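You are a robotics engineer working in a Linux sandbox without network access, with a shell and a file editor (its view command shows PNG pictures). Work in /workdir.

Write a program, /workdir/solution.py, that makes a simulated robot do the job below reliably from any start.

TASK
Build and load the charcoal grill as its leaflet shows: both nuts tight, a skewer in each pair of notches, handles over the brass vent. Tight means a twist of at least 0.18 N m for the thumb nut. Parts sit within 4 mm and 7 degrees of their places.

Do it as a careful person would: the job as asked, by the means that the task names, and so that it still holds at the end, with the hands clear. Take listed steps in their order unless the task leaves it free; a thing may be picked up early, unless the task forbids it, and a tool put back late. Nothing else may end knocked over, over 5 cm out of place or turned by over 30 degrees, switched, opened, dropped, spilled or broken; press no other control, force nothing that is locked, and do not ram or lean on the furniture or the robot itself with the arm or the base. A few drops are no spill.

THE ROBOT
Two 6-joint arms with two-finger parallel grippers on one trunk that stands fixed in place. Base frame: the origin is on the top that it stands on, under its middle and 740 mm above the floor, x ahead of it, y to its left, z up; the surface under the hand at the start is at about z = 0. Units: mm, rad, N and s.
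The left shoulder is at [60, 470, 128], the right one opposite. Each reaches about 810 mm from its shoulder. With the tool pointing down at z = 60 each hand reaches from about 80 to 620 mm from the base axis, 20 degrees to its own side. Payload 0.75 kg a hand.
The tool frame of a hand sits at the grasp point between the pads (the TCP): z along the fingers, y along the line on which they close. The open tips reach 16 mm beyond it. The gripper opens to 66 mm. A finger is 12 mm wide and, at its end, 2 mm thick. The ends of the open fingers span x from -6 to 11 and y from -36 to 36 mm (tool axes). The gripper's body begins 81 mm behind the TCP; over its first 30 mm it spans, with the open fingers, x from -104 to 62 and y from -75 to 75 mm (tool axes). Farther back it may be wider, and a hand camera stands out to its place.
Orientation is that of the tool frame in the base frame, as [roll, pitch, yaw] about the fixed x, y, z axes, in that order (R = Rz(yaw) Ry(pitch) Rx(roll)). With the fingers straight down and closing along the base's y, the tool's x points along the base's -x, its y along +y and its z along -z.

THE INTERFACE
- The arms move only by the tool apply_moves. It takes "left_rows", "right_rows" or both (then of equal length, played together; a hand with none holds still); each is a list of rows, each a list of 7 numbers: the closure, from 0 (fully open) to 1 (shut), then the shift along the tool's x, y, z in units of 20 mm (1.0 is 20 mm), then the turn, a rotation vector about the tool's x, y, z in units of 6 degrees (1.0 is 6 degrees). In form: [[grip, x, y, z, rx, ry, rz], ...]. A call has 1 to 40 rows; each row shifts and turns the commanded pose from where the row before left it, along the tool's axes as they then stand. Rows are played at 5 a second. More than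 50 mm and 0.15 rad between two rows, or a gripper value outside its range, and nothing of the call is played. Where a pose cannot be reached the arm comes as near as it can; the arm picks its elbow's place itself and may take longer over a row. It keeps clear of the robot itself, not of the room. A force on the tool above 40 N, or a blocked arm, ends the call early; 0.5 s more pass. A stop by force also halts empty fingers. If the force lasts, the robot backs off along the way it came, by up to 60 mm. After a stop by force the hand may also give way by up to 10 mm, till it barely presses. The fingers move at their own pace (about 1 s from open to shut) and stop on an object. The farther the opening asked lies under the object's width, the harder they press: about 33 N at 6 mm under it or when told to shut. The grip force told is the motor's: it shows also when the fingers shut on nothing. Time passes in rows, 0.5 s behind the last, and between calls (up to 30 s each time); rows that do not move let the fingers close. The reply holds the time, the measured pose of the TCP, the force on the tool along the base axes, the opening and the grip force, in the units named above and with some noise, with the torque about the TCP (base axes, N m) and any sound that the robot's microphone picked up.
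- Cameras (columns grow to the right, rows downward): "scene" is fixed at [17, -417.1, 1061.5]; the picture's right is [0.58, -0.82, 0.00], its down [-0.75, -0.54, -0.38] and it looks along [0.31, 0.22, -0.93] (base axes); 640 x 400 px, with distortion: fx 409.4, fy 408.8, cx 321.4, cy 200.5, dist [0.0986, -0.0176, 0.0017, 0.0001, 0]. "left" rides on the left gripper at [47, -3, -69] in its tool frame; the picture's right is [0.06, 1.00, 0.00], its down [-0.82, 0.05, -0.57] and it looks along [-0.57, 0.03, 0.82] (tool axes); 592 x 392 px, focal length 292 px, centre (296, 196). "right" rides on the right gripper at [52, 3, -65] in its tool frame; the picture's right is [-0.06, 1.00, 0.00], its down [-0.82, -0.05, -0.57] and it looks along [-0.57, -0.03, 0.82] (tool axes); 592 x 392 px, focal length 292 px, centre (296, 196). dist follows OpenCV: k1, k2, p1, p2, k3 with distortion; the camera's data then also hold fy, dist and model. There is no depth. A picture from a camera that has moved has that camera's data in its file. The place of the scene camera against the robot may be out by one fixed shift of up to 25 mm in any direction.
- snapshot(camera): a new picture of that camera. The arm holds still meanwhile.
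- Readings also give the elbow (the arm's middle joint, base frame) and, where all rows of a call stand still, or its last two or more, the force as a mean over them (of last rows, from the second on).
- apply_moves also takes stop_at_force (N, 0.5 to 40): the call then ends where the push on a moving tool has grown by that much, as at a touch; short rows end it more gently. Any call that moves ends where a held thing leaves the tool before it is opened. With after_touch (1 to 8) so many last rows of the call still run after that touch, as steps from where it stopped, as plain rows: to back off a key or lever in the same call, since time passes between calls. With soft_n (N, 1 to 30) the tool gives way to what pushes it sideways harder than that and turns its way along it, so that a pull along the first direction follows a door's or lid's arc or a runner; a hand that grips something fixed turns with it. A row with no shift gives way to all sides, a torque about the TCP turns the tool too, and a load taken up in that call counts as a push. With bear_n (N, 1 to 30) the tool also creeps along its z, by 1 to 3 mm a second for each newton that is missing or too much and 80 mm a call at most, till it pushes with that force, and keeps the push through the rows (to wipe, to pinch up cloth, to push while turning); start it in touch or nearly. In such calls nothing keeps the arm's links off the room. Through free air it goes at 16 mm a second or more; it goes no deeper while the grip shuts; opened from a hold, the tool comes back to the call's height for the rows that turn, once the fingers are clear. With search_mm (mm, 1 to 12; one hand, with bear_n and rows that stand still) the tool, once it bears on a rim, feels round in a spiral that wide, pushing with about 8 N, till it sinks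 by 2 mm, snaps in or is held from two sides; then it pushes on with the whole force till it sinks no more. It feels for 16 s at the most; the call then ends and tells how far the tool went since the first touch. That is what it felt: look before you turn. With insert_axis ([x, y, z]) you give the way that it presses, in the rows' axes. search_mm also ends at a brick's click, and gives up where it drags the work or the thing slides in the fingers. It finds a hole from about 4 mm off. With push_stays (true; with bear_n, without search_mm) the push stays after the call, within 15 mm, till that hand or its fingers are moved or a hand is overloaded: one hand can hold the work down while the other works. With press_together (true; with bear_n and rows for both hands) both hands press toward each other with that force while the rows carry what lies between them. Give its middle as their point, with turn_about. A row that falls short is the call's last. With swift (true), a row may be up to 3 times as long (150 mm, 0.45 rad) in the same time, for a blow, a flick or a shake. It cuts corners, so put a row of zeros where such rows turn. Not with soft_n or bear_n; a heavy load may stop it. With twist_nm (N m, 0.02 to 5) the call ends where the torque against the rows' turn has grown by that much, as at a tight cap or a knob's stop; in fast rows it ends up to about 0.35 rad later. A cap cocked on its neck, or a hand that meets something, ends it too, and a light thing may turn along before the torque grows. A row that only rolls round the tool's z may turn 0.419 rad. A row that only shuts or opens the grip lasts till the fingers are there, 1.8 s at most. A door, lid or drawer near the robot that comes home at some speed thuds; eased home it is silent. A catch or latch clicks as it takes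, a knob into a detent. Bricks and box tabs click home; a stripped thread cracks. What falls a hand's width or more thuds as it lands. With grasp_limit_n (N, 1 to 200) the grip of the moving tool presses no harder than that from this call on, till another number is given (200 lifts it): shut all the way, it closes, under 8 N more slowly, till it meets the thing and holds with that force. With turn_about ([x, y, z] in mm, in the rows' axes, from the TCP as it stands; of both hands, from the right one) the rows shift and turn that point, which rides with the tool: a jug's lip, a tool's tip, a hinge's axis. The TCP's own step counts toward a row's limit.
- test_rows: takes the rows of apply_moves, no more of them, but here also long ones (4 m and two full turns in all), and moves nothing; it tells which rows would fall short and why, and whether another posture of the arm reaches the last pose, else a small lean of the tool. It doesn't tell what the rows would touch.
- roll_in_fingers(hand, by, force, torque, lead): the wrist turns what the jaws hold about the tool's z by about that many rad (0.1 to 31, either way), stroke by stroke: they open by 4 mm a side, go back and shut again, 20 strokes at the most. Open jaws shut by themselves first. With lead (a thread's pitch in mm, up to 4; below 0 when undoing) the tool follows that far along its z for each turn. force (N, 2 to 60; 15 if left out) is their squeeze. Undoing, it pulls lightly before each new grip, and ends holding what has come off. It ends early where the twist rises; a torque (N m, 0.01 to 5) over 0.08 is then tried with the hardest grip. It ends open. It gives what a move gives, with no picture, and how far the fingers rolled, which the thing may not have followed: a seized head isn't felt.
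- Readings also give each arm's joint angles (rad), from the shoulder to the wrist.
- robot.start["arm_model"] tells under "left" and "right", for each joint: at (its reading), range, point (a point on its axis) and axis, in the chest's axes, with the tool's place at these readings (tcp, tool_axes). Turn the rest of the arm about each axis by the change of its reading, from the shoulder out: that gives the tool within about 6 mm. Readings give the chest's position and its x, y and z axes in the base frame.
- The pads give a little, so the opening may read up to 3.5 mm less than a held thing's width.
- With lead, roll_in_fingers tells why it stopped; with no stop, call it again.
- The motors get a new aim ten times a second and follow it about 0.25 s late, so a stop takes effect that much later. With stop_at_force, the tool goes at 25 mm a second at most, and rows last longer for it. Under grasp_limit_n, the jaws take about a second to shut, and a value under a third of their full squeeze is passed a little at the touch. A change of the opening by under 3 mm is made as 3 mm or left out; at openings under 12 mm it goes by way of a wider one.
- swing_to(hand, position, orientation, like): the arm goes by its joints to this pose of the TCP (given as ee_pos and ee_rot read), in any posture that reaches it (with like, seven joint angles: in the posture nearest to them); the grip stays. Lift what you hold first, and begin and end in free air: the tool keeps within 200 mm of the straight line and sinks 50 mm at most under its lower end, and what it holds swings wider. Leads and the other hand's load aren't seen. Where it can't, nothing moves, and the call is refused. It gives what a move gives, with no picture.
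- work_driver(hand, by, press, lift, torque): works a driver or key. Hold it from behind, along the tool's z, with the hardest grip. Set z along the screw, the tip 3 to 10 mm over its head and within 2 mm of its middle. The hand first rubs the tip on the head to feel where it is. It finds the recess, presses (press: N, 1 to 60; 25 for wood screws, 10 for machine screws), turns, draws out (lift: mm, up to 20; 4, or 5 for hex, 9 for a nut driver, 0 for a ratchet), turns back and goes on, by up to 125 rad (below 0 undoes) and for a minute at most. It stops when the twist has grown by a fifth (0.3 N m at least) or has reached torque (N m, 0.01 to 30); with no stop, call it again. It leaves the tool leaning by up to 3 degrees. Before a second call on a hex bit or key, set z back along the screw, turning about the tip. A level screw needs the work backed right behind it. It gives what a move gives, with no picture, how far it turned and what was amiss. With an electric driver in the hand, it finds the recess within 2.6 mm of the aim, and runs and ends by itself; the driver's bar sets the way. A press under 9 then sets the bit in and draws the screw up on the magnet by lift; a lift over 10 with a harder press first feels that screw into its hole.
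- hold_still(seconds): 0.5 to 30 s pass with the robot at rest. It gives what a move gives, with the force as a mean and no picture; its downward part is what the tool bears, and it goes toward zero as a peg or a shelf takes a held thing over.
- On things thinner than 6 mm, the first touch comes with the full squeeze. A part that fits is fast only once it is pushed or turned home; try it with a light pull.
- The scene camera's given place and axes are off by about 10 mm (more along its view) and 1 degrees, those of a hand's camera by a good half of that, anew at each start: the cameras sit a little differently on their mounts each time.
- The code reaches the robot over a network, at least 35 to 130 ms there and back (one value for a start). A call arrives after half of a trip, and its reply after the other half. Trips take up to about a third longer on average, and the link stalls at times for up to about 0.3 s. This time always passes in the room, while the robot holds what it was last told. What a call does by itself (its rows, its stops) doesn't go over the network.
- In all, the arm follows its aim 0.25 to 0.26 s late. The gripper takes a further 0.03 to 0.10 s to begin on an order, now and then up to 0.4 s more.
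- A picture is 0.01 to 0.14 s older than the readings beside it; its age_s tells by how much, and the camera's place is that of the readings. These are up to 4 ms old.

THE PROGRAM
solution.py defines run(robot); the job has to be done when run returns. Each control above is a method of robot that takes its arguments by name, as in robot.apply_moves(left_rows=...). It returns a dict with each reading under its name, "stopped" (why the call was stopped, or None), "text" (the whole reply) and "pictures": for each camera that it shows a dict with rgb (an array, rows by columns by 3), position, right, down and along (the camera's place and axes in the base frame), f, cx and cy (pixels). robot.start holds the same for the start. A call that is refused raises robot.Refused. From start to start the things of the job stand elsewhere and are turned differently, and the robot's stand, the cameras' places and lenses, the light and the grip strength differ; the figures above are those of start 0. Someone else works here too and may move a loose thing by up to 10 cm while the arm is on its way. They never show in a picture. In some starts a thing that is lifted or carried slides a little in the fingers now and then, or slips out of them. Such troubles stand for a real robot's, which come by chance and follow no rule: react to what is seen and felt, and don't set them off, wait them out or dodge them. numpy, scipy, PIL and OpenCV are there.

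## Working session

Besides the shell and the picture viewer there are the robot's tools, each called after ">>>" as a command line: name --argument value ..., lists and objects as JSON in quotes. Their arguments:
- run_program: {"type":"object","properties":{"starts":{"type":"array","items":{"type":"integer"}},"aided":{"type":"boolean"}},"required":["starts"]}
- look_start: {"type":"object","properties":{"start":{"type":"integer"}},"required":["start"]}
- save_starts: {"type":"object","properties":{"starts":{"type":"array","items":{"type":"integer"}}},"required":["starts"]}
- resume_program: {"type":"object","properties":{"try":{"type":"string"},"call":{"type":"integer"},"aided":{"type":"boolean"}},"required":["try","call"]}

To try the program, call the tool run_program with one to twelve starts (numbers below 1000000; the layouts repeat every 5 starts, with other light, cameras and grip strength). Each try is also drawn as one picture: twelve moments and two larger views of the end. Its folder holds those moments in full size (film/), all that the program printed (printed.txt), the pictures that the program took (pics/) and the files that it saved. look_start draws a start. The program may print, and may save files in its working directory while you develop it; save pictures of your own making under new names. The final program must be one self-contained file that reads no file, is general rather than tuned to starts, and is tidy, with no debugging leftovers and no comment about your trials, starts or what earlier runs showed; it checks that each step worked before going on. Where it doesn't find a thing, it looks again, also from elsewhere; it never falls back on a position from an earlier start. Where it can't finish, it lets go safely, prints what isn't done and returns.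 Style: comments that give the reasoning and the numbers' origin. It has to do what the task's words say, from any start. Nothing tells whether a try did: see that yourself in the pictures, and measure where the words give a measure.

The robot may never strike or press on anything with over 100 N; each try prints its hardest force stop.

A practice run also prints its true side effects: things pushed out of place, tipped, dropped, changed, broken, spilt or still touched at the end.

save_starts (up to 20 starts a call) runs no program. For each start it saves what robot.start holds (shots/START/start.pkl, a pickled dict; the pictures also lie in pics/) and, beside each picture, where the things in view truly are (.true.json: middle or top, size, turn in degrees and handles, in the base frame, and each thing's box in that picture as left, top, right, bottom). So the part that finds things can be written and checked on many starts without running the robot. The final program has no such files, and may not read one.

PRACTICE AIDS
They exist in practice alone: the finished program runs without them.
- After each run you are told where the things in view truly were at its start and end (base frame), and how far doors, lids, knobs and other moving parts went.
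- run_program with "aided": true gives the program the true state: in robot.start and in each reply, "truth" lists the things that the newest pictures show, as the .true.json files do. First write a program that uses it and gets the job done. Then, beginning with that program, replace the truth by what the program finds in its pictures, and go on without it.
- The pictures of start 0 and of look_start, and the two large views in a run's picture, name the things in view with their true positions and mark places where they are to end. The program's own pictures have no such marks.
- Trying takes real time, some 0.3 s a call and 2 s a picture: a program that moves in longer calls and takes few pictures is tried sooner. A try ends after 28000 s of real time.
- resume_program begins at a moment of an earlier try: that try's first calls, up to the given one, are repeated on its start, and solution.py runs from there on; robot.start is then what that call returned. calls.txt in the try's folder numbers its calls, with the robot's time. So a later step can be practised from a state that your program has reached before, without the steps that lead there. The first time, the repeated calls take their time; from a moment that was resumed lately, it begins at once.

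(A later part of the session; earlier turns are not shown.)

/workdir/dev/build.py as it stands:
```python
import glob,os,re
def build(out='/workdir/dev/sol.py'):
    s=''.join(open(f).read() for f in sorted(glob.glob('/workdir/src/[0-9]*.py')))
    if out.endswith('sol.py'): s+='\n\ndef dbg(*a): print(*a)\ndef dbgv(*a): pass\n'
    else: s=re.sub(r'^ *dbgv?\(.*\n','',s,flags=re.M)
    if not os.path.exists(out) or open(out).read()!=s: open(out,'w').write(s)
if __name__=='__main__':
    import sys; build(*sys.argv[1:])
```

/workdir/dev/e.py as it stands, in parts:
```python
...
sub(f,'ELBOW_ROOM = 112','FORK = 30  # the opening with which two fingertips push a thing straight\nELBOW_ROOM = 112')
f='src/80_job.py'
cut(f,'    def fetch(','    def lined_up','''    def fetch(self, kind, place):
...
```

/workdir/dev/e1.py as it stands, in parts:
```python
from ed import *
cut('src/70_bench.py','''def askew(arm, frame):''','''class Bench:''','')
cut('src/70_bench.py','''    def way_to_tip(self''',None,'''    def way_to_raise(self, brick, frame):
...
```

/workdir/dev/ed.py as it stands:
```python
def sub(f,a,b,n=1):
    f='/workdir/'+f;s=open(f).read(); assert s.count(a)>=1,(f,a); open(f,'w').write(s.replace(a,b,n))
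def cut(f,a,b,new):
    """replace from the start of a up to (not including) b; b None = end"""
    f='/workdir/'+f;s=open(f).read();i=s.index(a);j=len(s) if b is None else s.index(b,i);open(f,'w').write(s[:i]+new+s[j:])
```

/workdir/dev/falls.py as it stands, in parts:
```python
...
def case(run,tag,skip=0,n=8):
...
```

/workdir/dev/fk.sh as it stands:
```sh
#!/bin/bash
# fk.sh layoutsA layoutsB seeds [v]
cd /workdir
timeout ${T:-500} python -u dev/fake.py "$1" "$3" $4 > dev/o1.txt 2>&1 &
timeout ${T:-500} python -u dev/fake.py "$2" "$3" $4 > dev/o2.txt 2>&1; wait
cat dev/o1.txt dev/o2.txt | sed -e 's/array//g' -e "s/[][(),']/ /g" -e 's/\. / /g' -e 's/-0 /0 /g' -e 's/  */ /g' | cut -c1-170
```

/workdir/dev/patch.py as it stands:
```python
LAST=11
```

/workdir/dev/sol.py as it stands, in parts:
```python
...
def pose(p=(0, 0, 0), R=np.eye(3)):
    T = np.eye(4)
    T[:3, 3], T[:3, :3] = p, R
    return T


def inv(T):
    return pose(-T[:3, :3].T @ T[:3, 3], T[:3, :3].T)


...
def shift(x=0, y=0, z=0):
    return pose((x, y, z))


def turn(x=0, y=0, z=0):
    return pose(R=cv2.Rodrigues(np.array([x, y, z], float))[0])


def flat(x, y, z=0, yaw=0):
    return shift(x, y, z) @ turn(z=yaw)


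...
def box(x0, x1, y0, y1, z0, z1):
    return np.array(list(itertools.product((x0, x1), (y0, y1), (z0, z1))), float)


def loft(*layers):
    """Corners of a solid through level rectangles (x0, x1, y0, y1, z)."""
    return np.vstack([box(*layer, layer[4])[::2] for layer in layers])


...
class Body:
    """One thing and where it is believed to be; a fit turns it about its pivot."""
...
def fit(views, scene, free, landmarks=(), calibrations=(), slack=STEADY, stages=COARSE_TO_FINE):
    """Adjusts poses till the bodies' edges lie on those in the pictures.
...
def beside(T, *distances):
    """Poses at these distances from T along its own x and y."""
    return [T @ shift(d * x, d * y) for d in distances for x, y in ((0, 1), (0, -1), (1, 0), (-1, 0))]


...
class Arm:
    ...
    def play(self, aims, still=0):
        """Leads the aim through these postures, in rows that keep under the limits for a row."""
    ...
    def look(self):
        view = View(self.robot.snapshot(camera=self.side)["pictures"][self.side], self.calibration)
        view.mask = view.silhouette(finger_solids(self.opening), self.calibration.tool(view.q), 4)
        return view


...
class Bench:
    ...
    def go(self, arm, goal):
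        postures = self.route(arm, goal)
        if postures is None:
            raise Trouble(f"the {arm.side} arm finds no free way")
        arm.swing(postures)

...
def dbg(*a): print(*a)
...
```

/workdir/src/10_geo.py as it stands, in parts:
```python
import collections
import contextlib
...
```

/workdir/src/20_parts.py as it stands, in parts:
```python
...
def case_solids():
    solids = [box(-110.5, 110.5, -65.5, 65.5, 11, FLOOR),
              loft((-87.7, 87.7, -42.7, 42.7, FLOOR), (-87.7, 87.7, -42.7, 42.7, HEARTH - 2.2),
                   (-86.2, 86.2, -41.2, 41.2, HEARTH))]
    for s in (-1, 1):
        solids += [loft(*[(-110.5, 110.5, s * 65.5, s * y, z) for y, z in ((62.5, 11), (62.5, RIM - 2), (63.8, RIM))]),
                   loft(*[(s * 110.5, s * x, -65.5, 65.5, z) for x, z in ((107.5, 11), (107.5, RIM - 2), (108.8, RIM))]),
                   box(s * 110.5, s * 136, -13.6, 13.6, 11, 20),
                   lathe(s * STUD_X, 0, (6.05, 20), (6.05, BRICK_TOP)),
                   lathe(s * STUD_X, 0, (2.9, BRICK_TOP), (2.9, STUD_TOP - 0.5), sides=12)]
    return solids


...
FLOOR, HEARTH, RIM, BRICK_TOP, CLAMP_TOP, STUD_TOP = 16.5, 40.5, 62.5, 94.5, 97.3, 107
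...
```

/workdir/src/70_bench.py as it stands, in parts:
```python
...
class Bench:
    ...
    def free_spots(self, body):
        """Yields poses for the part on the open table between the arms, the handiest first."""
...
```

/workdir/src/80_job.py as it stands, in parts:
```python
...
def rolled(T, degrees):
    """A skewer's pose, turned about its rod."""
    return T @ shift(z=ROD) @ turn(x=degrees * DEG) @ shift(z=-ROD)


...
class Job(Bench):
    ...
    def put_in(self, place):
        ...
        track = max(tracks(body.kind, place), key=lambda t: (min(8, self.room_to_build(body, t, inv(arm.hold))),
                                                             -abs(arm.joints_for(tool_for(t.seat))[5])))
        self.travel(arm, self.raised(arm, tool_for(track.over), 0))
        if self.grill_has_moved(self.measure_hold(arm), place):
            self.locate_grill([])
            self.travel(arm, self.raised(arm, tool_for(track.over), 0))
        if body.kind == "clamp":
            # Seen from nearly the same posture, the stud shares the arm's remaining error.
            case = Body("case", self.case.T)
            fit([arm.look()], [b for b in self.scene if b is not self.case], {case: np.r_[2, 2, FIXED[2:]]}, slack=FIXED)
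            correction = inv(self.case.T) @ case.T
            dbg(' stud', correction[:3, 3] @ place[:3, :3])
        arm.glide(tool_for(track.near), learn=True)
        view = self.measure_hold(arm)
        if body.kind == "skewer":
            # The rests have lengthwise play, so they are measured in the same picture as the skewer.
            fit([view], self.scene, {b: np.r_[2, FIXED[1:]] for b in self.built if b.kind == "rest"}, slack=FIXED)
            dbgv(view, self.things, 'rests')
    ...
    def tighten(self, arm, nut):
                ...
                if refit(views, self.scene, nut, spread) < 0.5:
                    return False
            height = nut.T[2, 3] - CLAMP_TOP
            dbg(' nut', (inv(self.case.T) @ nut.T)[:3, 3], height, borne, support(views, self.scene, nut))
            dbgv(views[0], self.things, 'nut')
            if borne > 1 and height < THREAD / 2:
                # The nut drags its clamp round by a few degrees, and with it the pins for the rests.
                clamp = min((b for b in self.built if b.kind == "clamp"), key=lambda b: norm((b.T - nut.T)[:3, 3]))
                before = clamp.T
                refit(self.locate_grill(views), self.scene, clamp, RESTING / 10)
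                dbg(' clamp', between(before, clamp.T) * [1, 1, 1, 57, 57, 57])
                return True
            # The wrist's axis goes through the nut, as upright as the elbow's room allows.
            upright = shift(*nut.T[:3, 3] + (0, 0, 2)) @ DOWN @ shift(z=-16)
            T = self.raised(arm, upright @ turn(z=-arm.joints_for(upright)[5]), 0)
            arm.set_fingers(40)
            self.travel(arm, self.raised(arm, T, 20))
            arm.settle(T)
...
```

```bash
cd /workdir; cut -c1-170 runs/070_start52/dbg.txt | grep -v "feel" | grep -v 'glide' | head -60
```

```text
591 TRUTH differs clamp [218. -93.  95.] yaw 27.0 tilt 0 439
597 searching ['clamp'] [ 224.7 -110.   144.5]
597 clamp []
605 searching ['clamp'] [ 224.7 -110.   144.5]
605 clamp []
605 fallen clamp 0.8933891370042522 [(array([215.9, -94. ,  96. ]), array([ -0.3,  -0.8, 100. ]))]
607 == STEP 10 clamp t 1265.2 real 76 cpu 21
607  grip right 66 [-0.  0.] [0. 0. 4.]
611  check clamp [ 0.1 -0.  -0.   0.  -0.  -0. ] [('clamp', 0.99, 138.0)]
613  check clamp [-0.3 -0.  -0.   0.  -0.  -0. ] [('clamp', 1.0, 140.0)]
616  gripped clamp 54.3
618  hold clamp [ 0. -0. -0.  0. -0.  0.] 0.97 0.97 54.3
621  hold clamp [-0. -0. -0.  0. -0.  0.] 0.87 0.96 54.3
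621  sight [-0.5  0.  -0.  -0.  -0.  -0. ] (0.8613251155624038, 66)
622  stud [-0.6  0.  -0. ]
624  hold clamp [ 0. -0.  0.  0. -0.  0.] 0.66 0.82 54.3
626  led in [-0.3 -0.1 15.8 -0.   0.  -0. ]
634  lowered 0 0 -0.02790766705241765 [ 0.7  1.  -0.   0.  -0.  -0. ] 54.3
635  hold clamp [-0. -0.  0. -0. -0.  0.] 0.79 0.87 54.3
643  grill [ 0.9  0.2 -0.  -0.  -0.   0. ] 0.7995353095632947
643  placed clamp [ 0.2  1.1  0.1 -0.3 -0.  -0.2] 0.8897282156276014
649 == END t 1333.5 real 157
```

```bash
cd /workdir/dev; : > patch.py; python - <<'E'
from ed import *
sub('src/10_geo.py','import collections','''"""Builds and loads the charcoal grill, step by step as its leaflet shows.

The arms' readings are off by millimetres and degrees, far more than the parts' play. So the
program first looks the table over with both hand cameras and fits models of the parts to the
edges in those pictures, which finds the kit and calibrates arms and cameras in one go.

The right hand builds; the left one brings what lies out of its reach. Each part is measured
again before it is taken, in the fingers, and once it is in its place. What has been moved or
has slipped from the fingers is looked for, set upright if need be, and taken again.
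"""

import collections''')
sub('src/80_job.py','''                before = clamp.T
''','''                dbg(' clamp', (before := clamp.T)[:3, 3])
''')
E
python build.py /tmp/s.py; awk 'length>120{print FILENAME": "FNR": "$0}' /tmp/s.py; wc /tmp/s.py; python -m pyflakes /tmp/s.py; bash fk.sh "[20,21,22]" "[23,24]" "[0]" 2>&1 | cut -c1-200 | tail -12
```

```text
/tmp/s.py: 168:                    loft(*[(s * 110.5, s * x, -65.5, 65.5, z) for x, z in ((107.5, 11), (107.5, RIM - 2), (108.8, RIM))]),
/tmp/s.py: 1113:     return shift(*(hold @ pads)[:3, 3] * (1, 0, 1)) @ turn(*np.cross(across, (0, 1, 0))) @ pose(R=hold[:3, :3]) @ inv(pads)
/tmp/s.py: 1136:         self.room = [Body("clutter", shift(z=130)), Body("wall", flat(590, 0)), Body("wall", flat(0, -555, 0, -np.pi / 2))]
/tmp/s.py: 1494:         spots = (s for s in self.free_spots(rest) if any(self.ways_to_take(self.right, rest, s, grips("rest")[:2], [8])))
/tmp/s.py: 1785:             fit([arm.look()], [b for b in self.scene if b is not self.case], {case: np.r_[2, 2, FIXED[2:]]}, slack=FIXED)
/tmp/s.py: 1835:             guesses = [rolled(goal, a) for a in (34, -34, 56, -56, 79, -79)] if body.kind == "skewer" else beside(goal, 6)
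  1955  12926 100370 /tmp/s.py
20 0 14 rest cpu 17.6 s 73 right 22 -14 18 -76 0 7 200 80 0 right 34 0 0 0 0 2 
python3.13: No module named pyflakes
```

```bash
cd /workdir/dev; cat fk.sh; tail -c 600 o1.txt; echo; tail -c 600 o2.txt; ls -t | head -8
```

```text
#!/bin/bash
# fk.sh layoutsA layoutsB seeds [v]
cd /workdir
timeout ${T:-500} python -u dev/fake.py "$1" "$3" $4 > dev/o1.txt 2>&1 &
timeout ${T:-500} python -u dev/fake.py "$2" "$3" $4 > dev/o2.txt 2>&1; wait
cat dev/o1.txt dev/o2.txt | sed -e 's/array//g' -e "s/[][(),']/ /g" -e 's/\. / /g' -e 's/-0 /0 /g' -e 's/  */ /g' | cut -c1-170
20 0 14 rest cpu 17.6 s 73 [('right', 22, array([-14.,  18.]), array([-76.,   0.,   7.])), (array([200.,  80.]), 0), ('right', 34, array([-0.,  0.]), array([0., 0., 2.]))] 

o1.txt
sol.py
o2.txt
patch.py
__pycache__
resume.txt
mc.py
e1.py
```

```bash
cd /workdir/dev; python - <<'E'
from ed import *
cut('src/20_parts.py','''    for s in (-1, 1):
        solids += [loft(*[(-110.5''','''                   box(s * 110.5, s * 136''','''    wall = ((3, 11), (3, RIM - 2), (1.7, RIM))  # its thickness at three heights
    for s in (-1, 1):
        solids += [loft(*[(-110.5, 110.5, s * 65.5, s * (65.5 - t), z) for t, z in wall]),
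                   loft(*[(s * 110.5, s * (110.5 - t), -65.5, 65.5, z) for t, z in wall]),
''')
sub('src/70_bench.py','''    return shift(*(hold @ pads)[:3, 3] * (1, 0, 1)) @ turn(*np.cross(across, (0, 1, 0))) @ pose(R=hold[:3, :3]) @ inv(pads)
''','''    squaring = turn(*np.cross(across, (0, 1, 0)))
    return pose((hold @ pads)[:3, 3] * (1, 0, 1), (squaring @ hold)[:3, :3]) @ inv(pads)
''')
sub('src/70_bench.py','''Body("wall", flat(590, 0)), Body''','''Body("wall", flat(590, 0)),
                     Body''')
sub('src/70_bench.py','''        spots = (s for s in self.free_spots(rest) if any''','''        spots = (s for s in self.free_spots(rest)
                 if any''')
sub('src/80_job.py','''            case = Body("case", self.case.T)
            fit([arm.look()], [b for b in self.scene if b is not self.case], {case''','''            case, others = Body("case", self.case.T), [b for b in self.scene if b is not self.case]
            fit([arm.look()], others, {case''')
sub('src/80_job.py','''            guesses = [rolled(goal, a) for a in (34, -34, 56, -56, 79, -79)] if body.kind == "skewer" else beside(goal, 6)
''','''            rolls = [rolled(goal, angle) for angle in (34, -34, 56, -56, 79, -79)]
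            guesses = rolls if body.kind == "skewer" else beside(goal, 6)
''')
E
python build.py /tmp/s.py; awk 'length>120{print FILENAME": "FNR": "$0}' /tmp/s.py; python -c "from h import *"; cat sum.sh; cat fin.py
```

```text
#!/bin/bash
# sum.sh run...: troubles and placings
for r in "$@"; do echo == $r; grep -E "placed|TROUBLE|TRUTH|END|GAVE|Error| survey " /workdir/runs/$r/dbg.txt | sed -e 's/  */ /g' -e 's/\([0-9]\.[0-9][0-9]\)[0-9]*/\1/g' -e 's/\. / /g' -e 's/\.\]/]/g' -e 's/\[ /[/' -e 's/ \[(.*//' | awk -v all=${ALL:-0} '/placed/{s=$0; sub(/.*\[/,"",s); sub(/\]/,"",s); split(s,v," "); if(!all && v[1]^2+v[2]^2<2^2 && v[4]^2+v[5]^2+v[6]^2<4^2) next} {print}' | cut -c1-140; done
"""true final errors of each part in the case's frame (aided runs): last truth seen near each place"""
import sys;sys.path.insert(0,'/workdir/dev')
from h import *
N=dict(NAMES);N['thumb nut']='nut'
for run in sys.argv[1:]:
    L=TR(run);last={}
    for n,ts in L.items():
        c=[t for t in ts if t['name']=='grill case']
        if c: case=c[0]
    j=state(run,20);C=j.case.T.copy();C[:2,3]=(C[:2,3]+case['centre'][:2])/2 if norm(C[:2,3]-case['centre'][:2])<.8 else case['centre'][:2]
    dy=(case['yaw']-yaw_of(C)/DEG+90)%180-90;C=C@turn(z=(dy-np.clip(dy,-.4,.4))*DEG)
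    out=[]
    for k,(kind,place) in enumerate(STEPS):
        G=C@place@shift(*SHAPES[kind].centre)
        for n,ts in L.items():
            for t in ts:
                if N.get(t['name'])==kind and norm(t['centre']-G[:3,3])<15: last[k]=(carry(inv(G),t['centre']),t.get('tilt'))
        if k in last: p,t=last[k];out.append(f'{kind[:3]} {p[0]:.0f},{p[1]:.0f}'+(f' t{t}' if t and t>2 and t!=11 else '')+('!' if norm(p[:2])>3 else ''))
    print(run[-2:],' | '.join(out).replace('-0','0'))
```

>>> run_program --starts '[55,56,57,58,60,61,62,63,64,69]' --aided true

```text
start 55: the program ran to its end; ended at 2157 s after 1020 calls; force stops 0; side effects: none; picture: runs/071_start55/film.png
truly, at the start (base frame, mm): grill case middle [248.0, -140.0, 53.0], turned -90.0 degrees; long firebrick middle [273.0, 31.0, 39.0], turned 4.0 degrees; long firebrick middle [275.0, 89.0, 39.0], turned -18.0 degrees; long firebrick middle [412.0, 37.0, 39.0], turned -14.0 degrees; long firebrick middle [407.0, 101.0, 39.0], turned -6.0 degrees; short firebrick middle [211.0, 144.0, 39.0], turned 6.0 degrees; short firebrick middle [367.0, 154.0, 39.0], turned -2.0 degrees; fire grate middle [491.0, -469.0, 9.0], turned -76.0 degrees; charcoal log middle [483.0, -41.0, 13.0], turned 0.0 degrees; charcoal log middle [383.0, -89.0, 13.0], turned -1.0 degrees; charcoal log middle [482.0, -241.0, 13.0], turned 0.0 degrees; brick clamp middle [262.0, 220.0, 14.0], turned -80.0 degrees; brick clamp middle [425.0, 244.0, 14.0], turned -118.0 degrees; skewer rest middle [339.0, -194.0, 10.0], turned -91.0 degrees; skewer rest middle [437.0, -115.0, 10.0], turned -94.0 degrees; tuna skewer middle [254.0, -392.0, 15.0], turned -65.0 degrees
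truly, at the end (base frame, mm): grill case middle [247.0, -140.0, 53.0], turned -90.0 degrees; long firebrick middle [299.0, -195.0, 55.0], turned 89.0 degrees; long firebrick middle [300.0, -87.0, 55.0], turned -90.0 degrees; long firebrick middle [193.0, -194.0, 55.0], turned -91.0 degrees; long firebrick middle [194.0, -86.0, 55.0], turned -90.0 degrees; short firebrick middle [245.0, -238.0, 55.0], turned 180.0 degrees; short firebrick middle [249.0, -42.0, 55.0], turned 0.0 degrees; charcoal log middle [246.0, -141.0, 60.0], turned -91.0 degrees; charcoal log middle [246.0, -196.0, 60.0], turned -91.0 degrees; brick clamp middle [246.0, -250.0, 95.0], turned -91.0 degrees; brick clamp middle [247.0, -31.0, 95.0], turned 89.0 degrees; skewer rest middle [300.0, -142.0, 107.0], turned -90.0 degrees; skewer rest middle [192.0, -140.0, 107.0], turned -90.0 degrees; tuna skewer middle [235.0, -78.0, 110.0], turned -91.0 degrees; tuna skewer middle [233.0, -121.0, 110.0], turned -91.0 degrees; tuna skewer middle [233.0, -160.0, 110.0], turned -91.0 degrees
Trouble: the log does not lie right in the fingers.

start 56: the program ran to its end; ended at 1970 s after 966 calls; force stops 0; side effects: none; picture: runs/071_start56/film.png
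truly, at the start (base frame, mm): grill case middle [286.0, -145.0, 53.0], turned -78.0 degrees; long firebrick middle [182.0, 18.0, 39.0], turned 6.0 degrees; long firebrick middle [187.0, 81.0, 39.0], turned -29.0 degrees; long firebrick middle [460.0, 85.0, 39.0], turned -5.0 degrees; long firebrick middle [365.0, 133.0, 39.0], turned 1.0 degrees; short firebrick middle [159.0, 186.0, 39.0], turned 18.0 degrees; short firebrick middle [437.0, 221.0, 39.0], turned -21.0 degrees; fire grate middle [527.0, -399.0, 9.0], turned -82.0 degrees; charcoal log middle [496.0, 6.0, 13.0], turned 5.0 degrees; charcoal log middle [504.0, -94.0, 13.0], turned 5.0 degrees; charcoal log middle [515.0, -245.0, 13.0], turned 20.0 degrees; brick clamp middle [172.0, 288.0, 14.0], turned -65.0 degrees; brick clamp middle [382.0, 326.0, 14.0], turned -87.0 degrees; skewer rest middle [401.0, -82.0, 10.0], turned -79.0 degrees; skewer rest middle [458.0, -57.0, 10.0], turned -88.0 degrees; tuna skewer middle [350.0, -379.0, 15.0], turned -85.0 degrees
truly, at the end (base frame, mm): grill case middle [286.0, -145.0, 53.0], turned -78.0 degrees; long firebrick middle [349.0, -187.0, 55.0], turned 102.0 degrees; long firebrick middle [327.0, -81.0, 55.0], turned -78.0 degrees; long firebrick middle [222.0, -103.0, 55.0], turned -78.0 degrees; long firebrick middle [245.0, -209.0, 55.0], turned 102.0 degrees; fire grate middle [285.0, -146.0, 49.0], turned -78.0 degrees; charcoal log middle [286.0, -145.0, 60.0], turned 102.0 degrees; charcoal log middle [274.0, -93.0, 60.0], turned -77.0 degrees; charcoal log middle [298.0, -198.0, 60.0], turned -78.0 degrees; brick clamp middle [308.0, -253.0, 95.0], turned -78.0 degrees; brick clamp middle [263.0, -37.0, 95.0], turned 102.0 degrees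; skewer rest middle [339.0, -134.0, 107.0], turned -78.0 degrees; skewer rest middle [233.0, -156.0, 107.0], turned -78.0 degrees; tuna skewer middle [259.0, -87.0, 110.0], turned -78.0 degrees; tuna skewer middle [267.0, -128.0, 110.0], turned -78.0 degrees; tuna skewer middle [275.0, -168.0, 110.0], turned -79.0 degrees

start 57: the program ran to its end; ended at 2146 s after 1032 calls; force stops 0; side effects: none; picture: runs/071_start57/film.png
truly, at the start (base frame, mm): grill case middle [270.0, -140.0, 53.0], turned -98.0 degrees; long firebrick middle [256.0, 42.0, 39.0], turned 2.0 degrees; long firebrick middle [233.0, 103.0, 39.0], turned -13.0 degrees; long firebrick middle [447.0, 46.0, 39.0], turned 1.0 degrees; long firebrick middle [407.0, 100.0, 39.0], turned -6.0 degrees; short firebrick middle [231.0, 153.0, 39.0], turned -11.0 degrees; short firebrick middle [346.0, 173.0, 39.0], turned -23.0 degrees; fire grate middle [459.0, -471.0, 9.0], turned -86.0 degrees; charcoal log middle [497.0, -20.0, 13.0], turned 13.0 degrees; charcoal log middle [484.0, -153.0, 13.0], turned 9.0 degrees; charcoal log middle [489.0, -242.0, 13.0], turned -12.0 degrees; brick clamp middle [194.0, 246.0, 14.0], turned -117.0 degrees; brick clamp middle [589.0, 129.0, 14.0], turned -58.0 degrees; skewer rest middle [382.0, -159.0, 10.0], turned -97.0 degrees; skewer rest middle [437.0, -166.0, 10.0], turned -90.0 degrees; tuna skewer middle [276.0, -363.0, 15.0], turned -89.0 degrees
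truly, at the end (base frame, mm): grill case middle [270.0, -140.0, 53.0], turned -98.0 degrees; long firebrick middle [316.0, -200.0, 55.0], turned 82.0 degrees; long firebrick middle [330.0, -93.0, 55.0], turned -98.0 degrees; long firebrick middle [210.0, -186.0, 55.0], turned 82.0 degrees; long firebrick middle [224.0, -79.0, 55.0], turned -98.0 degrees; short firebrick middle [258.0, -236.0, 55.0], turned 172.0 degrees; fire grate middle [269.0, -140.0, 49.0], turned -98.0 degrees; charcoal log middle [272.0, -139.0, 60.0], turned 82.0 degrees; charcoal log middle [278.0, -86.0, 60.0], turned -97.0 degrees; charcoal log middle [263.0, -194.0, 60.0], turned -97.0 degrees; brick clamp middle [256.0, -247.0, 95.0], turned -98.0 degrees; brick clamp middle [285.0, -30.0, 95.0], turned 83.0 degrees; skewer rest middle [324.0, -146.0, 107.0], turned -98.0 degrees; skewer rest middle [218.0, -131.0, 107.0], turned -98.0 degrees; tuna skewer middle [265.0, -75.0, 110.0], turned -99.0 degrees; tuna skewer middle [257.0, -116.0, 110.0], turned -99.0 degrees
Trouble: the long brick meets something on its way in.
Trouble: a log was not where it had been.

start 58: the program ran to its end; ended at 2110 s after 1040 calls; force stops 0; side effects: none; picture: runs/071_start58/film.png
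truly, at the start (base frame, mm): grill case middle [259.0, -138.0, 53.0], turned -72.0 degrees; long firebrick middle [181.0, 43.0, 39.0], turned -3.0 degrees; long firebrick middle [207.0, 135.0, 39.0], turned -1.0 degrees; long firebrick middle [419.0, 71.0, 39.0], turned 5.0 degrees; long firebrick middle [367.0, 128.0, 39.0], turned 7.0 degrees; short firebrick middle [281.0, 189.0, 39.0], turned -3.0 degrees; short firebrick middle [393.0, 193.0, 39.0], turned 5.0 degrees; fire grate middle [533.0, -399.0, 9.0], turned -97.0 degrees; charcoal log middle [491.0, -8.0, 13.0], turned 1.0 degrees; charcoal log middle [494.0, -96.0, 13.0], turned 5.0 degrees; charcoal log middle [507.0, -181.0, 13.0], turned 9.0 degrees; brick clamp middle [273.0, 251.0, 14.0], turned -81.0 degrees; brick clamp middle [457.0, 278.0, 14.0], turned -108.0 degrees; skewer rest middle [382.0, -73.0, 10.0], turned -85.0 degrees; skewer rest middle [448.0, -97.0, 10.0], turned -80.0 degrees; tuna skewer middle [347.0, -354.0, 15.0], turned -101.0 degrees
truly, at the end (base frame, mm): grill case middle [259.0, -138.0, 53.0], turned -71.0 degrees; long firebrick middle [326.0, -173.0, 55.0], turned -71.0 degrees; long firebrick middle [292.0, -70.0, 55.0], turned 109.0 degrees; long firebrick middle [225.0, -207.0, 55.0], turned 109.0 degrees; long firebrick middle [192.0, -104.0, 55.0], turned 109.0 degrees; short firebrick middle [290.0, -231.0, 55.0], turned -161.0 degrees; short firebrick middle [228.0, -45.0, 55.0], turned 19.0 degrees; fire grate middle [258.0, -139.0, 49.0], turned 108.0 degrees; charcoal log middle [259.0, -138.0, 60.0], turned 108.0 degrees; charcoal log middle [240.0, -87.0, 60.0], turned -71.0 degrees; charcoal log middle [278.0, -190.0, 60.0], turned -71.0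 degrees; brick clamp middle [293.0, -242.0, 95.0], turned -71.0 degrees; brick clamp middle [224.0, -35.0, 95.0], turned 108.0 degrees; skewer rest middle [310.0, -122.0, 107.0], turned -72.0 degrees; skewer rest middle [208.0, -157.0, 107.0], turned -72.0 degrees; tuna skewer middle [225.0, -84.0, 110.0], turned -71.0 degrees
Trouble: a long brick slipped out of the fingers.
Trouble: a long brick was not where it had been.
Trouble: a short brick slipped out of the fingers.
Trouble: a clamp slipped out of the fingers.

start 60: the program ran to its end; ended at 2139 s after 1022 calls; force stops 0; side effects: none; picture: runs/071_start60/film.png
truly, at the start (base frame, mm): grill case middle [248.0, -140.0, 53.0], turned -90.0 degrees; long firebrick middle [273.0, 31.0, 39.0], turned 4.0 degrees; long firebrick middle [275.0, 89.0, 39.0], turned -18.0 degrees; long firebrick middle [412.0, 37.0, 39.0], turned -14.0 degrees; long firebrick middle [407.0, 101.0, 39.0], turned -6.0 degrees; short firebrick middle [211.0, 144.0, 39.0], turned 6.0 degrees; short firebrick middle [367.0, 154.0, 39.0], turned -2.0 degrees; fire grate middle [491.0, -469.0, 9.0], turned -76.0 degrees; charcoal log middle [483.0, -41.0, 13.0], turned 0.0 degrees; charcoal log middle [383.0, -89.0, 13.0], turned -1.0 degrees; charcoal log middle [482.0, -241.0, 13.0], turned 0.0 degrees; brick clamp middle [262.0, 220.0, 14.0], turned -80.0 degrees; brick clamp middle [425.0, 244.0, 14.0], turned -118.0 degrees; skewer rest middle [339.0, -194.0, 10.0], turned -91.0 degrees; skewer rest middle [437.0, -115.0, 10.0], turned -94.0 degrees; tuna skewer middle [254.0, -392.0, 15.0], turned -65.0 degrees
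truly, at the end (base frame, mm): grill case middle [247.0, -140.0, 53.0], turned -90.0 degrees; long firebrick middle [300.0, -194.0, 55.0], turned 89.0 degrees; long firebrick middle [301.0, -86.0, 55.0], turned -91.0 degrees; long firebrick middle [194.0, -194.0, 55.0], turned 89.0 degrees; long firebrick middle [195.0, -85.0, 55.0], turned -90.0 degrees; short firebrick middle [246.0, -237.0, 55.0], turned -180.0 degrees; short firebrick middle [249.0, -42.0, 55.0], turned 0.0 degrees; fire grate middle [247.0, -140.0, 49.0], turned -90.0 degrees; charcoal log middle [247.0, -140.0, 60.0], turned -90.0 degrees; charcoal log middle [247.0, -195.0, 60.0], turned -90.0 degrees; charcoal log middle [247.0, -86.0, 60.0], turned -90.0 degrees; brick clamp middle [247.0, -249.0, 95.0], turned -90.0 degrees; brick clamp middle [249.0, -31.0, 95.0], turned 89.0 degrees; skewer rest middle [302.0, -141.0, 107.0], turned -90.0 degrees; skewer rest middle [194.0, -140.0, 107.0], turned -90.0 degrees; tuna skewer middle [235.0, -78.0, 110.0], turned -90.0 degrees
Trouble: a long brick was not where it had been.
Trouble: a long brick slipped out of the fingers.
Trouble: a clamp was not where it had been.

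start 61: the program ran to its end; ended at 2077 s after 996 calls; force stops 0; side effects: none; picture: runs/071_start61/film.png
truly, at the start (base frame, mm): grill case middle [286.0, -145.0, 53.0], turned -78.0 degrees; long firebrick middle [182.0, 18.0, 39.0], turned 6.0 degrees; long firebrick middle [187.0, 81.0, 39.0], turned -29.0 degrees; long firebrick middle [460.0, 85.0, 39.0], turned -5.0 degrees; long firebrick middle [365.0, 133.0, 39.0], turned 1.0 degrees; short firebrick middle [159.0, 186.0, 39.0], turned 18.0 degrees; short firebrick middle [437.0, 221.0, 39.0], turned -21.0 degrees; fire grate middle [527.0, -400.0, 9.0], turned -82.0 degrees; charcoal log middle [496.0, 6.0, 13.0], turned 5.0 degrees; charcoal log middle [504.0, -94.0, 13.0], turned 5.0 degrees; charcoal log middle [515.0, -245.0, 13.0], turned 20.0 degrees; brick clamp middle [172.0, 288.0, 14.0], turned -65.0 degrees; brick clamp middle [382.0, 326.0, 14.0], turned -87.0 degrees; skewer rest middle [401.0, -82.0, 10.0], turned -79.0 degrees; skewer rest middle [458.0, -57.0, 10.0], turned -88.0 degrees; tuna skewer middle [350.0, -379.0, 15.0], turned -85.0 degrees
truly, at the end (base frame, mm): grill case middle [286.0, -145.0, 53.0], turned -78.0 degrees; long firebrick middle [348.0, -188.0, 55.0], turned 102.0 degrees; long firebrick middle [326.0, -82.0, 55.0], turned -78.0 degrees; long firebrick middle [224.0, -103.0, 55.0], turned -78.0 degrees; long firebrick middle [245.0, -209.0, 55.0], turned 102.0 degrees; short firebrick middle [305.0, -241.0, 55.0], turned 12.0 degrees; short firebrick middle [266.0, -50.0, 55.0], turned -168.0 degrees; fire grate middle [285.0, -148.0, 49.0], turned -78.0 degrees; charcoal log middle [286.0, -146.0, 61.0],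 turned -79.0 degrees; charcoal log middle [276.0, -93.0, 60.0], turned -78.0 degrees; charcoal log middle [299.0, -200.0, 60.0], turned -78.0 degrees; brick clamp middle [308.0, -252.0, 95.0], turned -79.0 degrees; brick clamp middle [264.0, -38.0, 95.0], turned 104.0 degrees; skewer rest middle [340.0, -133.0, 107.0], turned -79.0 degrees; skewer rest middle [234.0, -157.0, 107.0], turned -79.0 degrees; tuna skewer middle [258.0, -87.0, 110.0], turned -77.0 degrees
Trouble: a log was not where it had been.

start 62: the program ran to its end; ended at 1953 s after 949 calls; force stops 0; side effects: none; picture: runs/071_start62/film.png
truly, at the start (base frame, mm): grill case middle [270.0, -140.0, 53.0], turned -98.0 degrees; long firebrick middle [256.0, 42.0, 39.0], turned 2.0 degrees; long firebrick middle [233.0, 103.0, 39.0], turned -13.0 degrees; long firebrick middle [447.0, 46.0, 39.0], turned 1.0 degrees; long firebrick middle [407.0, 100.0, 39.0], turned -6.0 degrees; short firebrick middle [231.0, 153.0, 39.0], turned -11.0 degrees; short firebrick middle [346.0, 173.0, 39.0], turned -23.0 degrees; fire grate middle [459.0, -471.0, 9.0], turned -86.0 degrees; charcoal log middle [497.0, -20.0, 13.0], turned 13.0 degrees; charcoal log middle [484.0, -153.0, 13.0], turned 9.0 degrees; charcoal log middle [489.0, -242.0, 13.0], turned -12.0 degrees; brick clamp middle [194.0, 246.0, 14.0], turned -117.0 degrees; brick clamp middle [589.0, 129.0, 14.0], turned -58.0 degrees; skewer rest middle [382.0, -159.0, 10.0], turned -97.0 degrees; skewer rest middle [437.0, -166.0, 10.0], turned -90.0 degrees; tuna skewer middle [276.0, -363.0, 15.0], turned -89.0 degrees
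truly, at the end (base frame, mm): grill case middle [270.0, -140.0, 53.0], turned -98.0 degrees; long firebrick middle [315.0, -201.0, 55.0], turned 82.0 degrees; long firebrick middle [330.0, -93.0, 55.0], turned -98.0 degrees; long firebrick middle [210.0, -186.0, 55.0], turned 83.0 degrees; long firebrick middle [225.0, -79.0, 55.0], turned -98.0 degrees; short firebrick middle [258.0, -236.0, 55.0], turned 172.0 degrees; charcoal log middle [270.0, -140.0, 60.0], turned 82.0 degrees; charcoal log middle [278.0, -85.0, 60.0], turned -98.0 degrees; charcoal log middle [263.0, -193.0, 60.0], turned -99.0 degrees; brick clamp middle [255.0, -248.0, 95.0], turned -98.0 degrees; brick clamp middle [285.0, -31.0, 95.0], turned 82.0 degrees; skewer rest middle [323.0, -147.0, 107.0], turned -98.0 degrees; skewer rest middle [217.0, -133.0, 107.0], turned -98.0 degrees; tuna skewer middle [264.0, -76.0, 110.0], turned -97.0 degrees; tuna skewer middle [258.0, -118.0, 110.0], turned -97.0 degrees; tuna skewer middle [251.0, -159.0, 110.0], turned -97.0 degrees

start 63: the program ran to its end; ended at 2102 s after 986 calls; force stops 0; side effects: none; picture: runs/071_start63/film.png
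truly, at the start (base frame, mm): grill case middle [259.0, -138.0, 53.0], turned -72.0 degrees; long firebrick middle [181.0, 43.0, 39.0], turned -3.0 degrees; long firebrick middle [207.0, 135.0, 39.0], turned -1.0 degrees; long firebrick middle [419.0, 71.0, 39.0], turned 5.0 degrees; long firebrick middle [367.0, 128.0, 39.0], turned 7.0 degrees; short firebrick middle [281.0, 189.0, 39.0], turned -3.0 degrees; short firebrick middle [393.0, 193.0, 39.0], turned 5.0 degrees; fire grate middle [533.0, -399.0, 9.0], turned -97.0 degrees; charcoal log middle [491.0, -8.0, 13.0], turned 1.0 degrees; charcoal log middle [494.0, -96.0, 13.0], turned 5.0 degrees; charcoal log middle [507.0, -181.0, 13.0], turned 9.0 degrees; brick clamp middle [273.0, 251.0, 14.0], turned -81.0 degrees; brick clamp middle [457.0, 278.0, 14.0], turned -108.0 degrees; skewer rest middle [382.0, -73.0, 10.0], turned -85.0 degrees; skewer rest middle [448.0, -97.0, 10.0], turned -80.0 degrees; tuna skewer middle [347.0, -354.0, 15.0], turned -101.0 degrees
truly, at the end (base frame, mm): grill case middle [259.0, -138.0, 53.0], turned -72.0 degrees; long firebrick middle [326.0, -173.0, 55.0], turned -72.0 degrees; long firebrick middle [292.0, -70.0, 55.0], turned -72.0 degrees; long firebrick middle [225.0, -206.0, 55.0], turned 108.0 degrees; long firebrick middle [191.0, -103.0, 55.0], turned 109.0 degrees; short firebrick middle [289.0, -232.0, 55.0], turned -162.0 degrees; short firebrick middle [227.0, -46.0, 55.0], turned 19.0 degrees; fire grate middle [257.0, -137.0, 49.0], turned 108.0 degrees; charcoal log middle [259.0, -136.0, 60.0], turned 109.0 degrees; charcoal log middle [241.0, -87.0, 60.0], turned -71.0 degrees; charcoal log middle [276.0, -189.0, 60.0], turned -72.0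 degrees; brick clamp middle [293.0, -242.0, 95.0], turned -72.0 degrees; brick clamp middle [225.0, -33.0, 95.0], turned 108.0 degrees; skewer rest middle [310.0, -122.0, 107.0], turned -72.0 degrees; skewer rest middle [208.0, -154.0, 107.0], turned -72.0 degrees; tuna skewer middle [224.0, -83.0, 110.0], turned -72.0 degrees
Trouble: a log was not where it had been.

start 64: the program ran to its end; ended at 2568 s after 1228 calls; force stops 0; side effects: none; picture: runs/071_start64/film.png
truly, at the start (base frame, mm): grill case middle [271.0, -159.0, 53.0], turned -98.0 degrees; long firebrick middle [287.0, 47.0, 39.0], turned -21.0 degrees; long firebrick middle [170.0, 137.0, 39.0], turned -10.0 degrees; long firebrick middle [423.0, 56.0, 39.0], turned 1.0 degrees; long firebrick middle [419.0, 111.0, 39.0], turned -6.0 degrees; short firebrick middle [306.0, 122.0, 39.0], turned -12.0 degrees; short firebrick middle [483.0, 150.0, 39.0], turned -2.0 degrees; fire grate middle [509.0, -459.0, 9.0], turned -58.0 degrees; charcoal log middle [491.0, -27.0, 13.0], turned 10.0 degrees; charcoal log middle [492.0, -137.0, 13.0], turned -2.0 degrees; charcoal log middle [486.0, -267.0, 13.0], turned -9.0 degrees; brick clamp middle [306.0, 261.0, 14.0], turned -108.0 degrees; brick clamp middle [522.0, 247.0, 14.0], turned -108.0 degrees; skewer rest middle [399.0, -93.0, 10.0], turned -89.0 degrees; skewer rest middle [440.0, -94.0, 10.0], turned -91.0 degrees; tuna skewer middle [299.0, -405.0, 15.0], turned -92.0 degrees
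truly, at the end (base frame, mm): grill case middle [266.0, -150.0, 53.0], turned -101.0 degrees; long firebrick middle [306.0, -213.0, 55.0], turned -101.0 degrees; long firebrick middle [328.0, -108.0, 55.0], turned -101.0 degrees; long firebrick middle [203.0, -192.0, 55.0], turned 79.0 degrees; long firebrick middle [225.0, -87.0, 55.0], turned -101.0 degrees; short firebrick middle [246.0, -245.0, 55.0], turned 169.0 degrees; short firebrick middle [286.0, -54.0, 55.0], turned 169.0 degrees; fire grate middle [265.0, -150.0, 49.0], turned 79.0 degrees; charcoal log middle [266.0, -150.0, 60.0], turned 79.0 degrees; charcoal log middle [277.0, -97.0, 60.0], turned -102.0 degrees; charcoal log middle [256.0, -204.0, 60.0], turned -101.0 degrees; brick clamp middle [245.0, -256.0, 96.0], turned -97.0 degrees; brick clamp middle [287.0, -42.0, 95.0], turned 77.0 degrees; skewer rest middle [319.0, -158.0, 107.0], turned -102.0 degrees; skewer rest middle [212.0, -140.0, 107.0], turned -102.0 degrees; tuna skewer middle [264.0, -85.0, 110.0], turned -101.0 degrees
Trouble: a skewer was not where it had been.
Trouble: a skewer was not where it had been.
Trouble: a skewer was not where it had been.
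Trouble: a skewer was not where it had been.
Trouble: a skewer was not where it had been.
Trouble: a nut does not get tight.
Trouble: a skewer was not where it had been.

start 69: the program ran to its end; ended at 3077 s after 1557 calls; force stops 0; side effects: none; picture: runs/071_start69/film.png
truly, at the start (base frame, mm): grill case middle [271.0, -159.0, 53.0], turned -98.0 degrees; long firebrick middle [287.0, 47.0, 39.0], turned -21.0 degrees; long firebrick middle [170.0, 137.0, 39.0], turned -10.0 degrees; long firebrick middle [423.0, 56.0, 39.0], turned 1.0 degrees; long firebrick middle [419.0, 111.0, 39.0], turned -6.0 degrees; short firebrick middle [306.0, 122.0, 39.0], turned -12.0 degrees; short firebrick middle [483.0, 150.0, 39.0], turned -2.0 degrees; fire grate middle [509.0, -459.0, 9.0], turned -58.0 degrees; charcoal log middle [491.0, -27.0, 13.0], turned 10.0 degrees; charcoal log middle [492.0, -137.0, 13.0], turned -2.0 degrees; charcoal log middle [486.0, -267.0, 13.0], turned -9.0 degrees; brick clamp middle [306.0, 261.0, 14.0], turned -108.0 degrees; brick clamp middle [522.0, 247.0, 14.0], turned -108.0 degrees; skewer rest middle [399.0, -93.0, 10.0], turned -89.0 degrees; skewer rest middle [440.0, -94.0, 10.0], turned -91.0 degrees; tuna skewer middle [299.0, -405.0, 15.0], turned -92.0 degrees
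truly, at the end (base frame, mm): grill case middle [271.0, -158.0, 53.0], turned -98.0 degrees; long firebrick middle [314.0, -220.0, 55.0], turned -98.0 degrees; long firebrick middle [330.0, -113.0, 55.0], turned -98.0 degrees; long firebrick middle [210.0, -204.0, 55.0], turned 82.0 degrees; long firebrick middle [226.0, -97.0, 55.0], turned -98.0 degrees; short firebrick middle [283.0, -62.0, 55.0], turned -8.0 degrees; fire grate middle [271.0, -159.0, 49.0], turned 82.0 degrees; charcoal log middle [270.0, -158.0, 60.0], turned 81.0 degrees; charcoal log middle [279.0, -105.0, 60.0], turned -98.0 degrees; charcoal log middle [261.0, -212.0, 60.0], turned -99.0 degrees; brick clamp middle [255.0, -266.0, 95.0], turned -95.0 degrees; brick clamp middle [286.0, -51.0, 95.0], turned 80.0 degrees; skewer rest middle [323.0, -165.0, 107.0], turned -98.0 degrees; skewer rest middle [216.0, -152.0, 107.0], turned -98.0 degrees; tuna skewer middle [265.0, -94.0, 110.0], turned -98.0 degrees; tuna skewer middle [260.0, -136.0, 110.0], turned -98.0 degrees
Trouble: a short brick slipped out of the fingers.
Trouble: the clamp does not lie right in the fingers.
Trouble: a clamp was not where it had been.
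Trouble: the rest does not sit in its place.
Trouble: the rest does not go in.
Trouble: the rest does not go in.
```

```bash
cd /workdir; R=$(cd runs; ls -d 071_*); bash dev/sum.sh $R | grep -v TRUTH; python dev/fin.py $R
```

```text
== 071_start55
65 survey 30 elbow room 118.27 []
407 TROUBLE the log does not lie right in the fingers
929 placed skewer [1.4 -0.3 -0.6 7.8 -0.2 -0 ] 0.83
958 placed skewer [0.4 -1.9 -0.5 56.9 -0.2 -0.3] 0.83
985 placed skewer [0.7 0.7 -0.7 -10.7 0 -0.1] 0.85
1014 placed skewer [-0.8 0.6 -0.2 -22.3 0.3 -0 ] 0.86
1020 == END t 2156.8 real 2855
== 071_start56
97 survey 45 elbow room 115.77 []
420 placed log [0.4 0 -1.9 5.3 0.4 0.3] 0.82
874 placed skewer [-0.4 -0.2 -0.3 12.5 0.1 0.1] 0.80
902 placed skewer [-1.7 -0 -0.2 11.1 -0 -0.2] 0.89
932 placed skewer [-0.4 0.4 -0.4 -9.3 0.2 -0.6] 0.90
960 placed skewer [-2.4 -0.1 -0 -12 0.2 -0.4] 0.81
966 == END t 1970.4 real 2646
== 071_start57
65 survey 30 elbow room 123.92 []
236 TROUBLE the long brick meets something on its way in
424 TROUBLE a log was not where it had been
524 placed log [-2 -0.9 -1 -0.4 1.3 0.1] 0.91
939 placed skewer [0.7 0.3 -0.7 12.6 -0 -0.7] 0.89
968 placed skewer [-1.9 0 -0.2 8.5 -0.1 -1.1] 0.84
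999 placed skewer [-0.6 0.3 -0.2 8.8 0 -1.3] 0.86
1026 placed skewer [-0.4 1.2 -0.5 -11 0 -0.3] 0.82
1032 == END t 2146.0 real 2892
== 071_start58
65 survey 30 elbow room 117.89 []
125 TROUBLE a long brick slipped out of the fingers
234 TROUBLE a long brick was not where it had been
363 TROUBLE a short brick slipped out of the fingers
470 placed log [2.8 -0.2 -1.2 -0.5 -0.3 0.3] 0.88
529 placed log [-0.7 -0.4 -1.6 6.3 -0.1 -0.3] 0.90
611 TROUBLE a clamp slipped out of the fingers
950 placed skewer [0.2 -0.4 -0.8 9.2 0.1 0.4] 0.80
977 placed skewer [-2 -1.4 -0.2 9.3 0 0.5] 0.83
1005 placed skewer [-1.5 -1 -0 -11.8 0.1 0.4] 0.87
1034 placed skewer [-1.7 -0.5 0.1 -13.2 -0.2 0.7] 0.86
1040 == END t 2110.1 real 2786
== 071_start60
65 survey 30 elbow room 124.66 []
81 TROUBLE a long brick was not where it had been
194 TROUBLE a long brick slipped out of the fingers
450 placed log [-0.2 0.2 -2 5.4 0.2 0.7] 0.87
543 TROUBLE a clamp was not where it had been
582 placed clamp [1.3 1.7 0.2 -0.7 0.1 0.3] 0.88
933 placed skewer [0.5 -0.2 -0.7 10.5 0.1 0.4] 0.87
961 placed skewer [-0.1 -0.3 -0.2 9.2 0.3 0.3] 0.84
989 placed skewer [-1.6 -0.2 -0.7 10.8 0 0.4] 0.86
1016 placed skewer [-1.4 0.3 0.4 -11.7 0.5 0.6] 0.87
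1022 == END t 2138.9 real 2869
== 071_start61
65 survey 30 elbow room 112.62 []
376 TROUBLE a log was not where it had been
877 placed rest [-0.8 -0.4 -0.8 4.6 -0.2 -0.6] 0.77
905 placed skewer [-1.3 -0.7 -0.2 11.2 0.1 0.9] 0.82
934 placed skewer [-0.8 -1 0 6.9 0.4 0.4] 0.73
963 placed skewer [-1.6 -0.3 -0.1 -10.5 0 1.1] 0.77
990 placed skewer [-1.6 -0.5 -0.3 -12.3 0.2 1.4] 0.76
996 == END t 2076.8 real 2796
== 071_start62
65 survey 30 elbow room 125.41 []
344 placed short brick [1.6 1.2 -1.7 0.8 0.1 0.1] 0.97
405 placed log [0.8 0.8 -0.4 -4 -0.1 -0.6] 0.83
464 placed log [-0.8 -0.1 0.5 -6.8 2.3 0.9] 0.70
860 placed skewer [-0.3 -0.6 -0.1 11.3 0.3 0.4] 0.83
888 placed skewer [-0.3 -0.9 -0.6 12.6 0.1 0.4] 0.74
915 placed skewer [-1.8 -0.7 -0.4 9.5 0.2 0.6] 0.83
943 placed skewer [-1.6 0.9 -0.2 -12.8 0.2 0.1] 0.74
949 == END t 1952.8 real 2661
== 071_start63
65 survey 30 elbow room 119.71 []
409 placed log [0.6 1 -0.8 -6 0.1 -0.6] 0.81
445 placed log [-0.8 -0.9 -1.3 4.9 0.3 0.2] 0.83
463 TROUBLE a log was not where it had been
503 placed log [-0.9 -0.9 -1.1 5.2 0.6 0.2] 0.78
895 placed skewer [-1.2 -0.1 -0.5 11.9 0.1 0.2] 0.80
925 placed skewer [-0.6 0 -0.6 10.1 0.1 0.1] 0.88
953 placed skewer [-1 0.5 -0.7 -10.5 -0.1 -0.5] 0.84
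980 placed skewer [-0.1 0.1 -0.8 -9.1 0 -0.7] 0.84
986 == END t 2101.7 real 2806
== 071_start64
65 survey 30 elbow room 112.0 []
342 placed short brick [2.2 0.7 -1.4 0.5 -0.2 0.1] 0.87
408 placed log [0.5 -0.4 -0.5 -5.5 -0.3 0.1] 0.73
594 TROUBLE a skewer was not where it had been
614 TROUBLE a skewer was not where it had been
634 TROUBLE a skewer was not where it had been
654 TROUBLE a skewer was not where it had been
674 TROUBLE a skewer was not where it had been
873 TROUBLE a nut does not get tight
1051 placed rest [1.9 0.9 -0.6 -1 0.2 -0.5] 0.76
1111 placed skewer [-0.9 0.4 -0.4 12.7 -0.3 0.3] 0.77
1139 placed skewer [0.3 0.1 -0.2 9.7 -0 0.3] 0.80
1154 TROUBLE a skewer was not where it had been
1191 placed skewer [-3.3 0.7 -0.1 8.2 -0.1 -0.2] 0.79
1195 placed skewer [-3.4 0.5 -0.3 6.7 -0.3 -0.1] 0.75
1222 placed skewer [-2.4 0.2 -0.3 -11.9 -0.1 0.4] 0.75
1228 == END t 2567.7 real 3416
== 071_start69
97 survey 45 elbow room 112.0 []
290 TROUBLE a short brick slipped out of the fingers
354 placed short brick [0.9 -1.8 -1.5 -2.4 -0.2 0.1] 0.94
465 placed log [-1.3 0.2 -0.3 -5.2 0.9 -1.2] 0.76
494 placed log [0.4 -0.3 -1.7 -6.7 0.1 -0 ] 0.78
570 TROUBLE the clamp does not lie right in the fingers
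650 TROUBLE a clamp was not where it had been
968 placed rest [2.4 2 4 5.1 -3.7 0.5] 0.61
972 placed rest [1.8 1.4 6.2 0.4 -3.2 0.4] 0.75
972 TROUBLE the rest does not sit in its place
1152 TROUBLE the rest does not go in
1343 TROUBLE the rest does not go in
1428 placed rest [-1.2 1.6 -0.6 -0.7 -0.2 -0.1] 0.83
1465 placed skewer [-1.5 0.2 -0.1 9 0.5 0 ] 0.77
1496 placed skewer [-1 0.2 0.2 10.1 -0.1 0.4] 0.79
1524 placed skewer [-0.6 -0.3 -0.5 -10.5 0.2 1.4] 0.76
1551 placed skewer [-1.9 -0.5 -0.4 -11.4 -0.1 1 ] 0.87
1557 == END t 3076.6 real 4795
55 lon 0,-1 | lon 1,-1 | lon 0,0 | lon 1,0 | sho -1,0 | sho 1,0 | gra 1,0 | log -1,-1 | log 0,-1 | log -1,-1 | cla 0,0 | cla 1,0 | res 2,-1 | res 0,-1 | ske 3,-1
56 lon -1,0 | lon 0,0 | lon 0,0 | lon 0,-1 | sho -1,0 | sho 0,-1 | gra 1,-1 | log 1,1 | log -1,-2 | log 0,0 | cla 0,-1 | cla 1,-1 | res 0,0 | res 0,0 | ske 0,-1 | ske 0,0
57 lon -1,0 | lon 0,0 | lon -1,0 | lon 0,0 | sho 1,1 | sho 1,0 | gra 0,-1 | log 0,1 | log 1,0 | log 2,1 | cla 0,2 | cla 0,-2 | res -1,0 | res -2,1 | ske 1,1 | ske -1,1
58 lon 0,-1 | lon 0,0 | lon 0,-1 | lon 1,1 | sho 0,0 | sho 0,0 | gra 1,-1 | log 1,0 | log -2,-1 | log 0,0 | cla -1,0 | cla 0,1 | res 1,-1 | res 2,0 | ske 0,-1
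60 lon -1,0 | lon 0,0 | lon 0,1 | lon 0,1 | sho 0,1 | sho 1,0 | gra 0,0 | log 0,0 | log 0,-1 | log 0,0 | cla 1,1 | cla -1,0 | res 1,1 | res 0,1 | ske 3,-1
61 lon 0,-1 | lon 1,-1 | lon 0,0 | lon 1,1 | sho -1,0 | sho 0,-1 | gra 3,-2! | log 2,-1 | log 1,-2 | log 0,-1 t16 | cla 0,0 | cla 0,0 | res -1,1 | res 1,1 | ske -1,-1
62 lon 0,-1 | lon 0,0 | lon -1,0 | lon 0,1 | sho 1,1 | sho 1,0 | gra 0,1 | log 0,2 | log 1,1 | log 0,0 | cla -1,0 | cla 0,-1 | res 0,-1 | res 0,1 | ske 1,0 | ske 0,-1 | ske -1,0
63 lon -1,0 | lon 0,-1 | lon 0,0 | lon 0,-1 | sho 0,-1 | sho -3,-1 | gra -2,-2 | log 1,1 | log -2,-1 | log 1,2 | cla 1,0 | cla 1,-1 | res 0,-1 | res 0,1 | ske -2,0
64 lon 0,-2 | lon 1,-1 | lon -1,0 | lon 1,1 | sho -1,1 | sho 1,0 | gra 0,-1 | log 1,0 | log 0,-1 | log 0,0 | cla 0,1 | cla 1,-1 | res -3,0 | res 1,-1 | ske 0,0
69 lon 1,-2 | lon 1,-1 | lon 0,0 | lon 1,0 | sho -2,0 | sho -2,-1 | gra 1,0 | log -2,0 | log 0,-1 | log -1,0 | cla 0,0 | cla 1,1 | res -1,-1 | res 2,-1 | ske 0,-1
```

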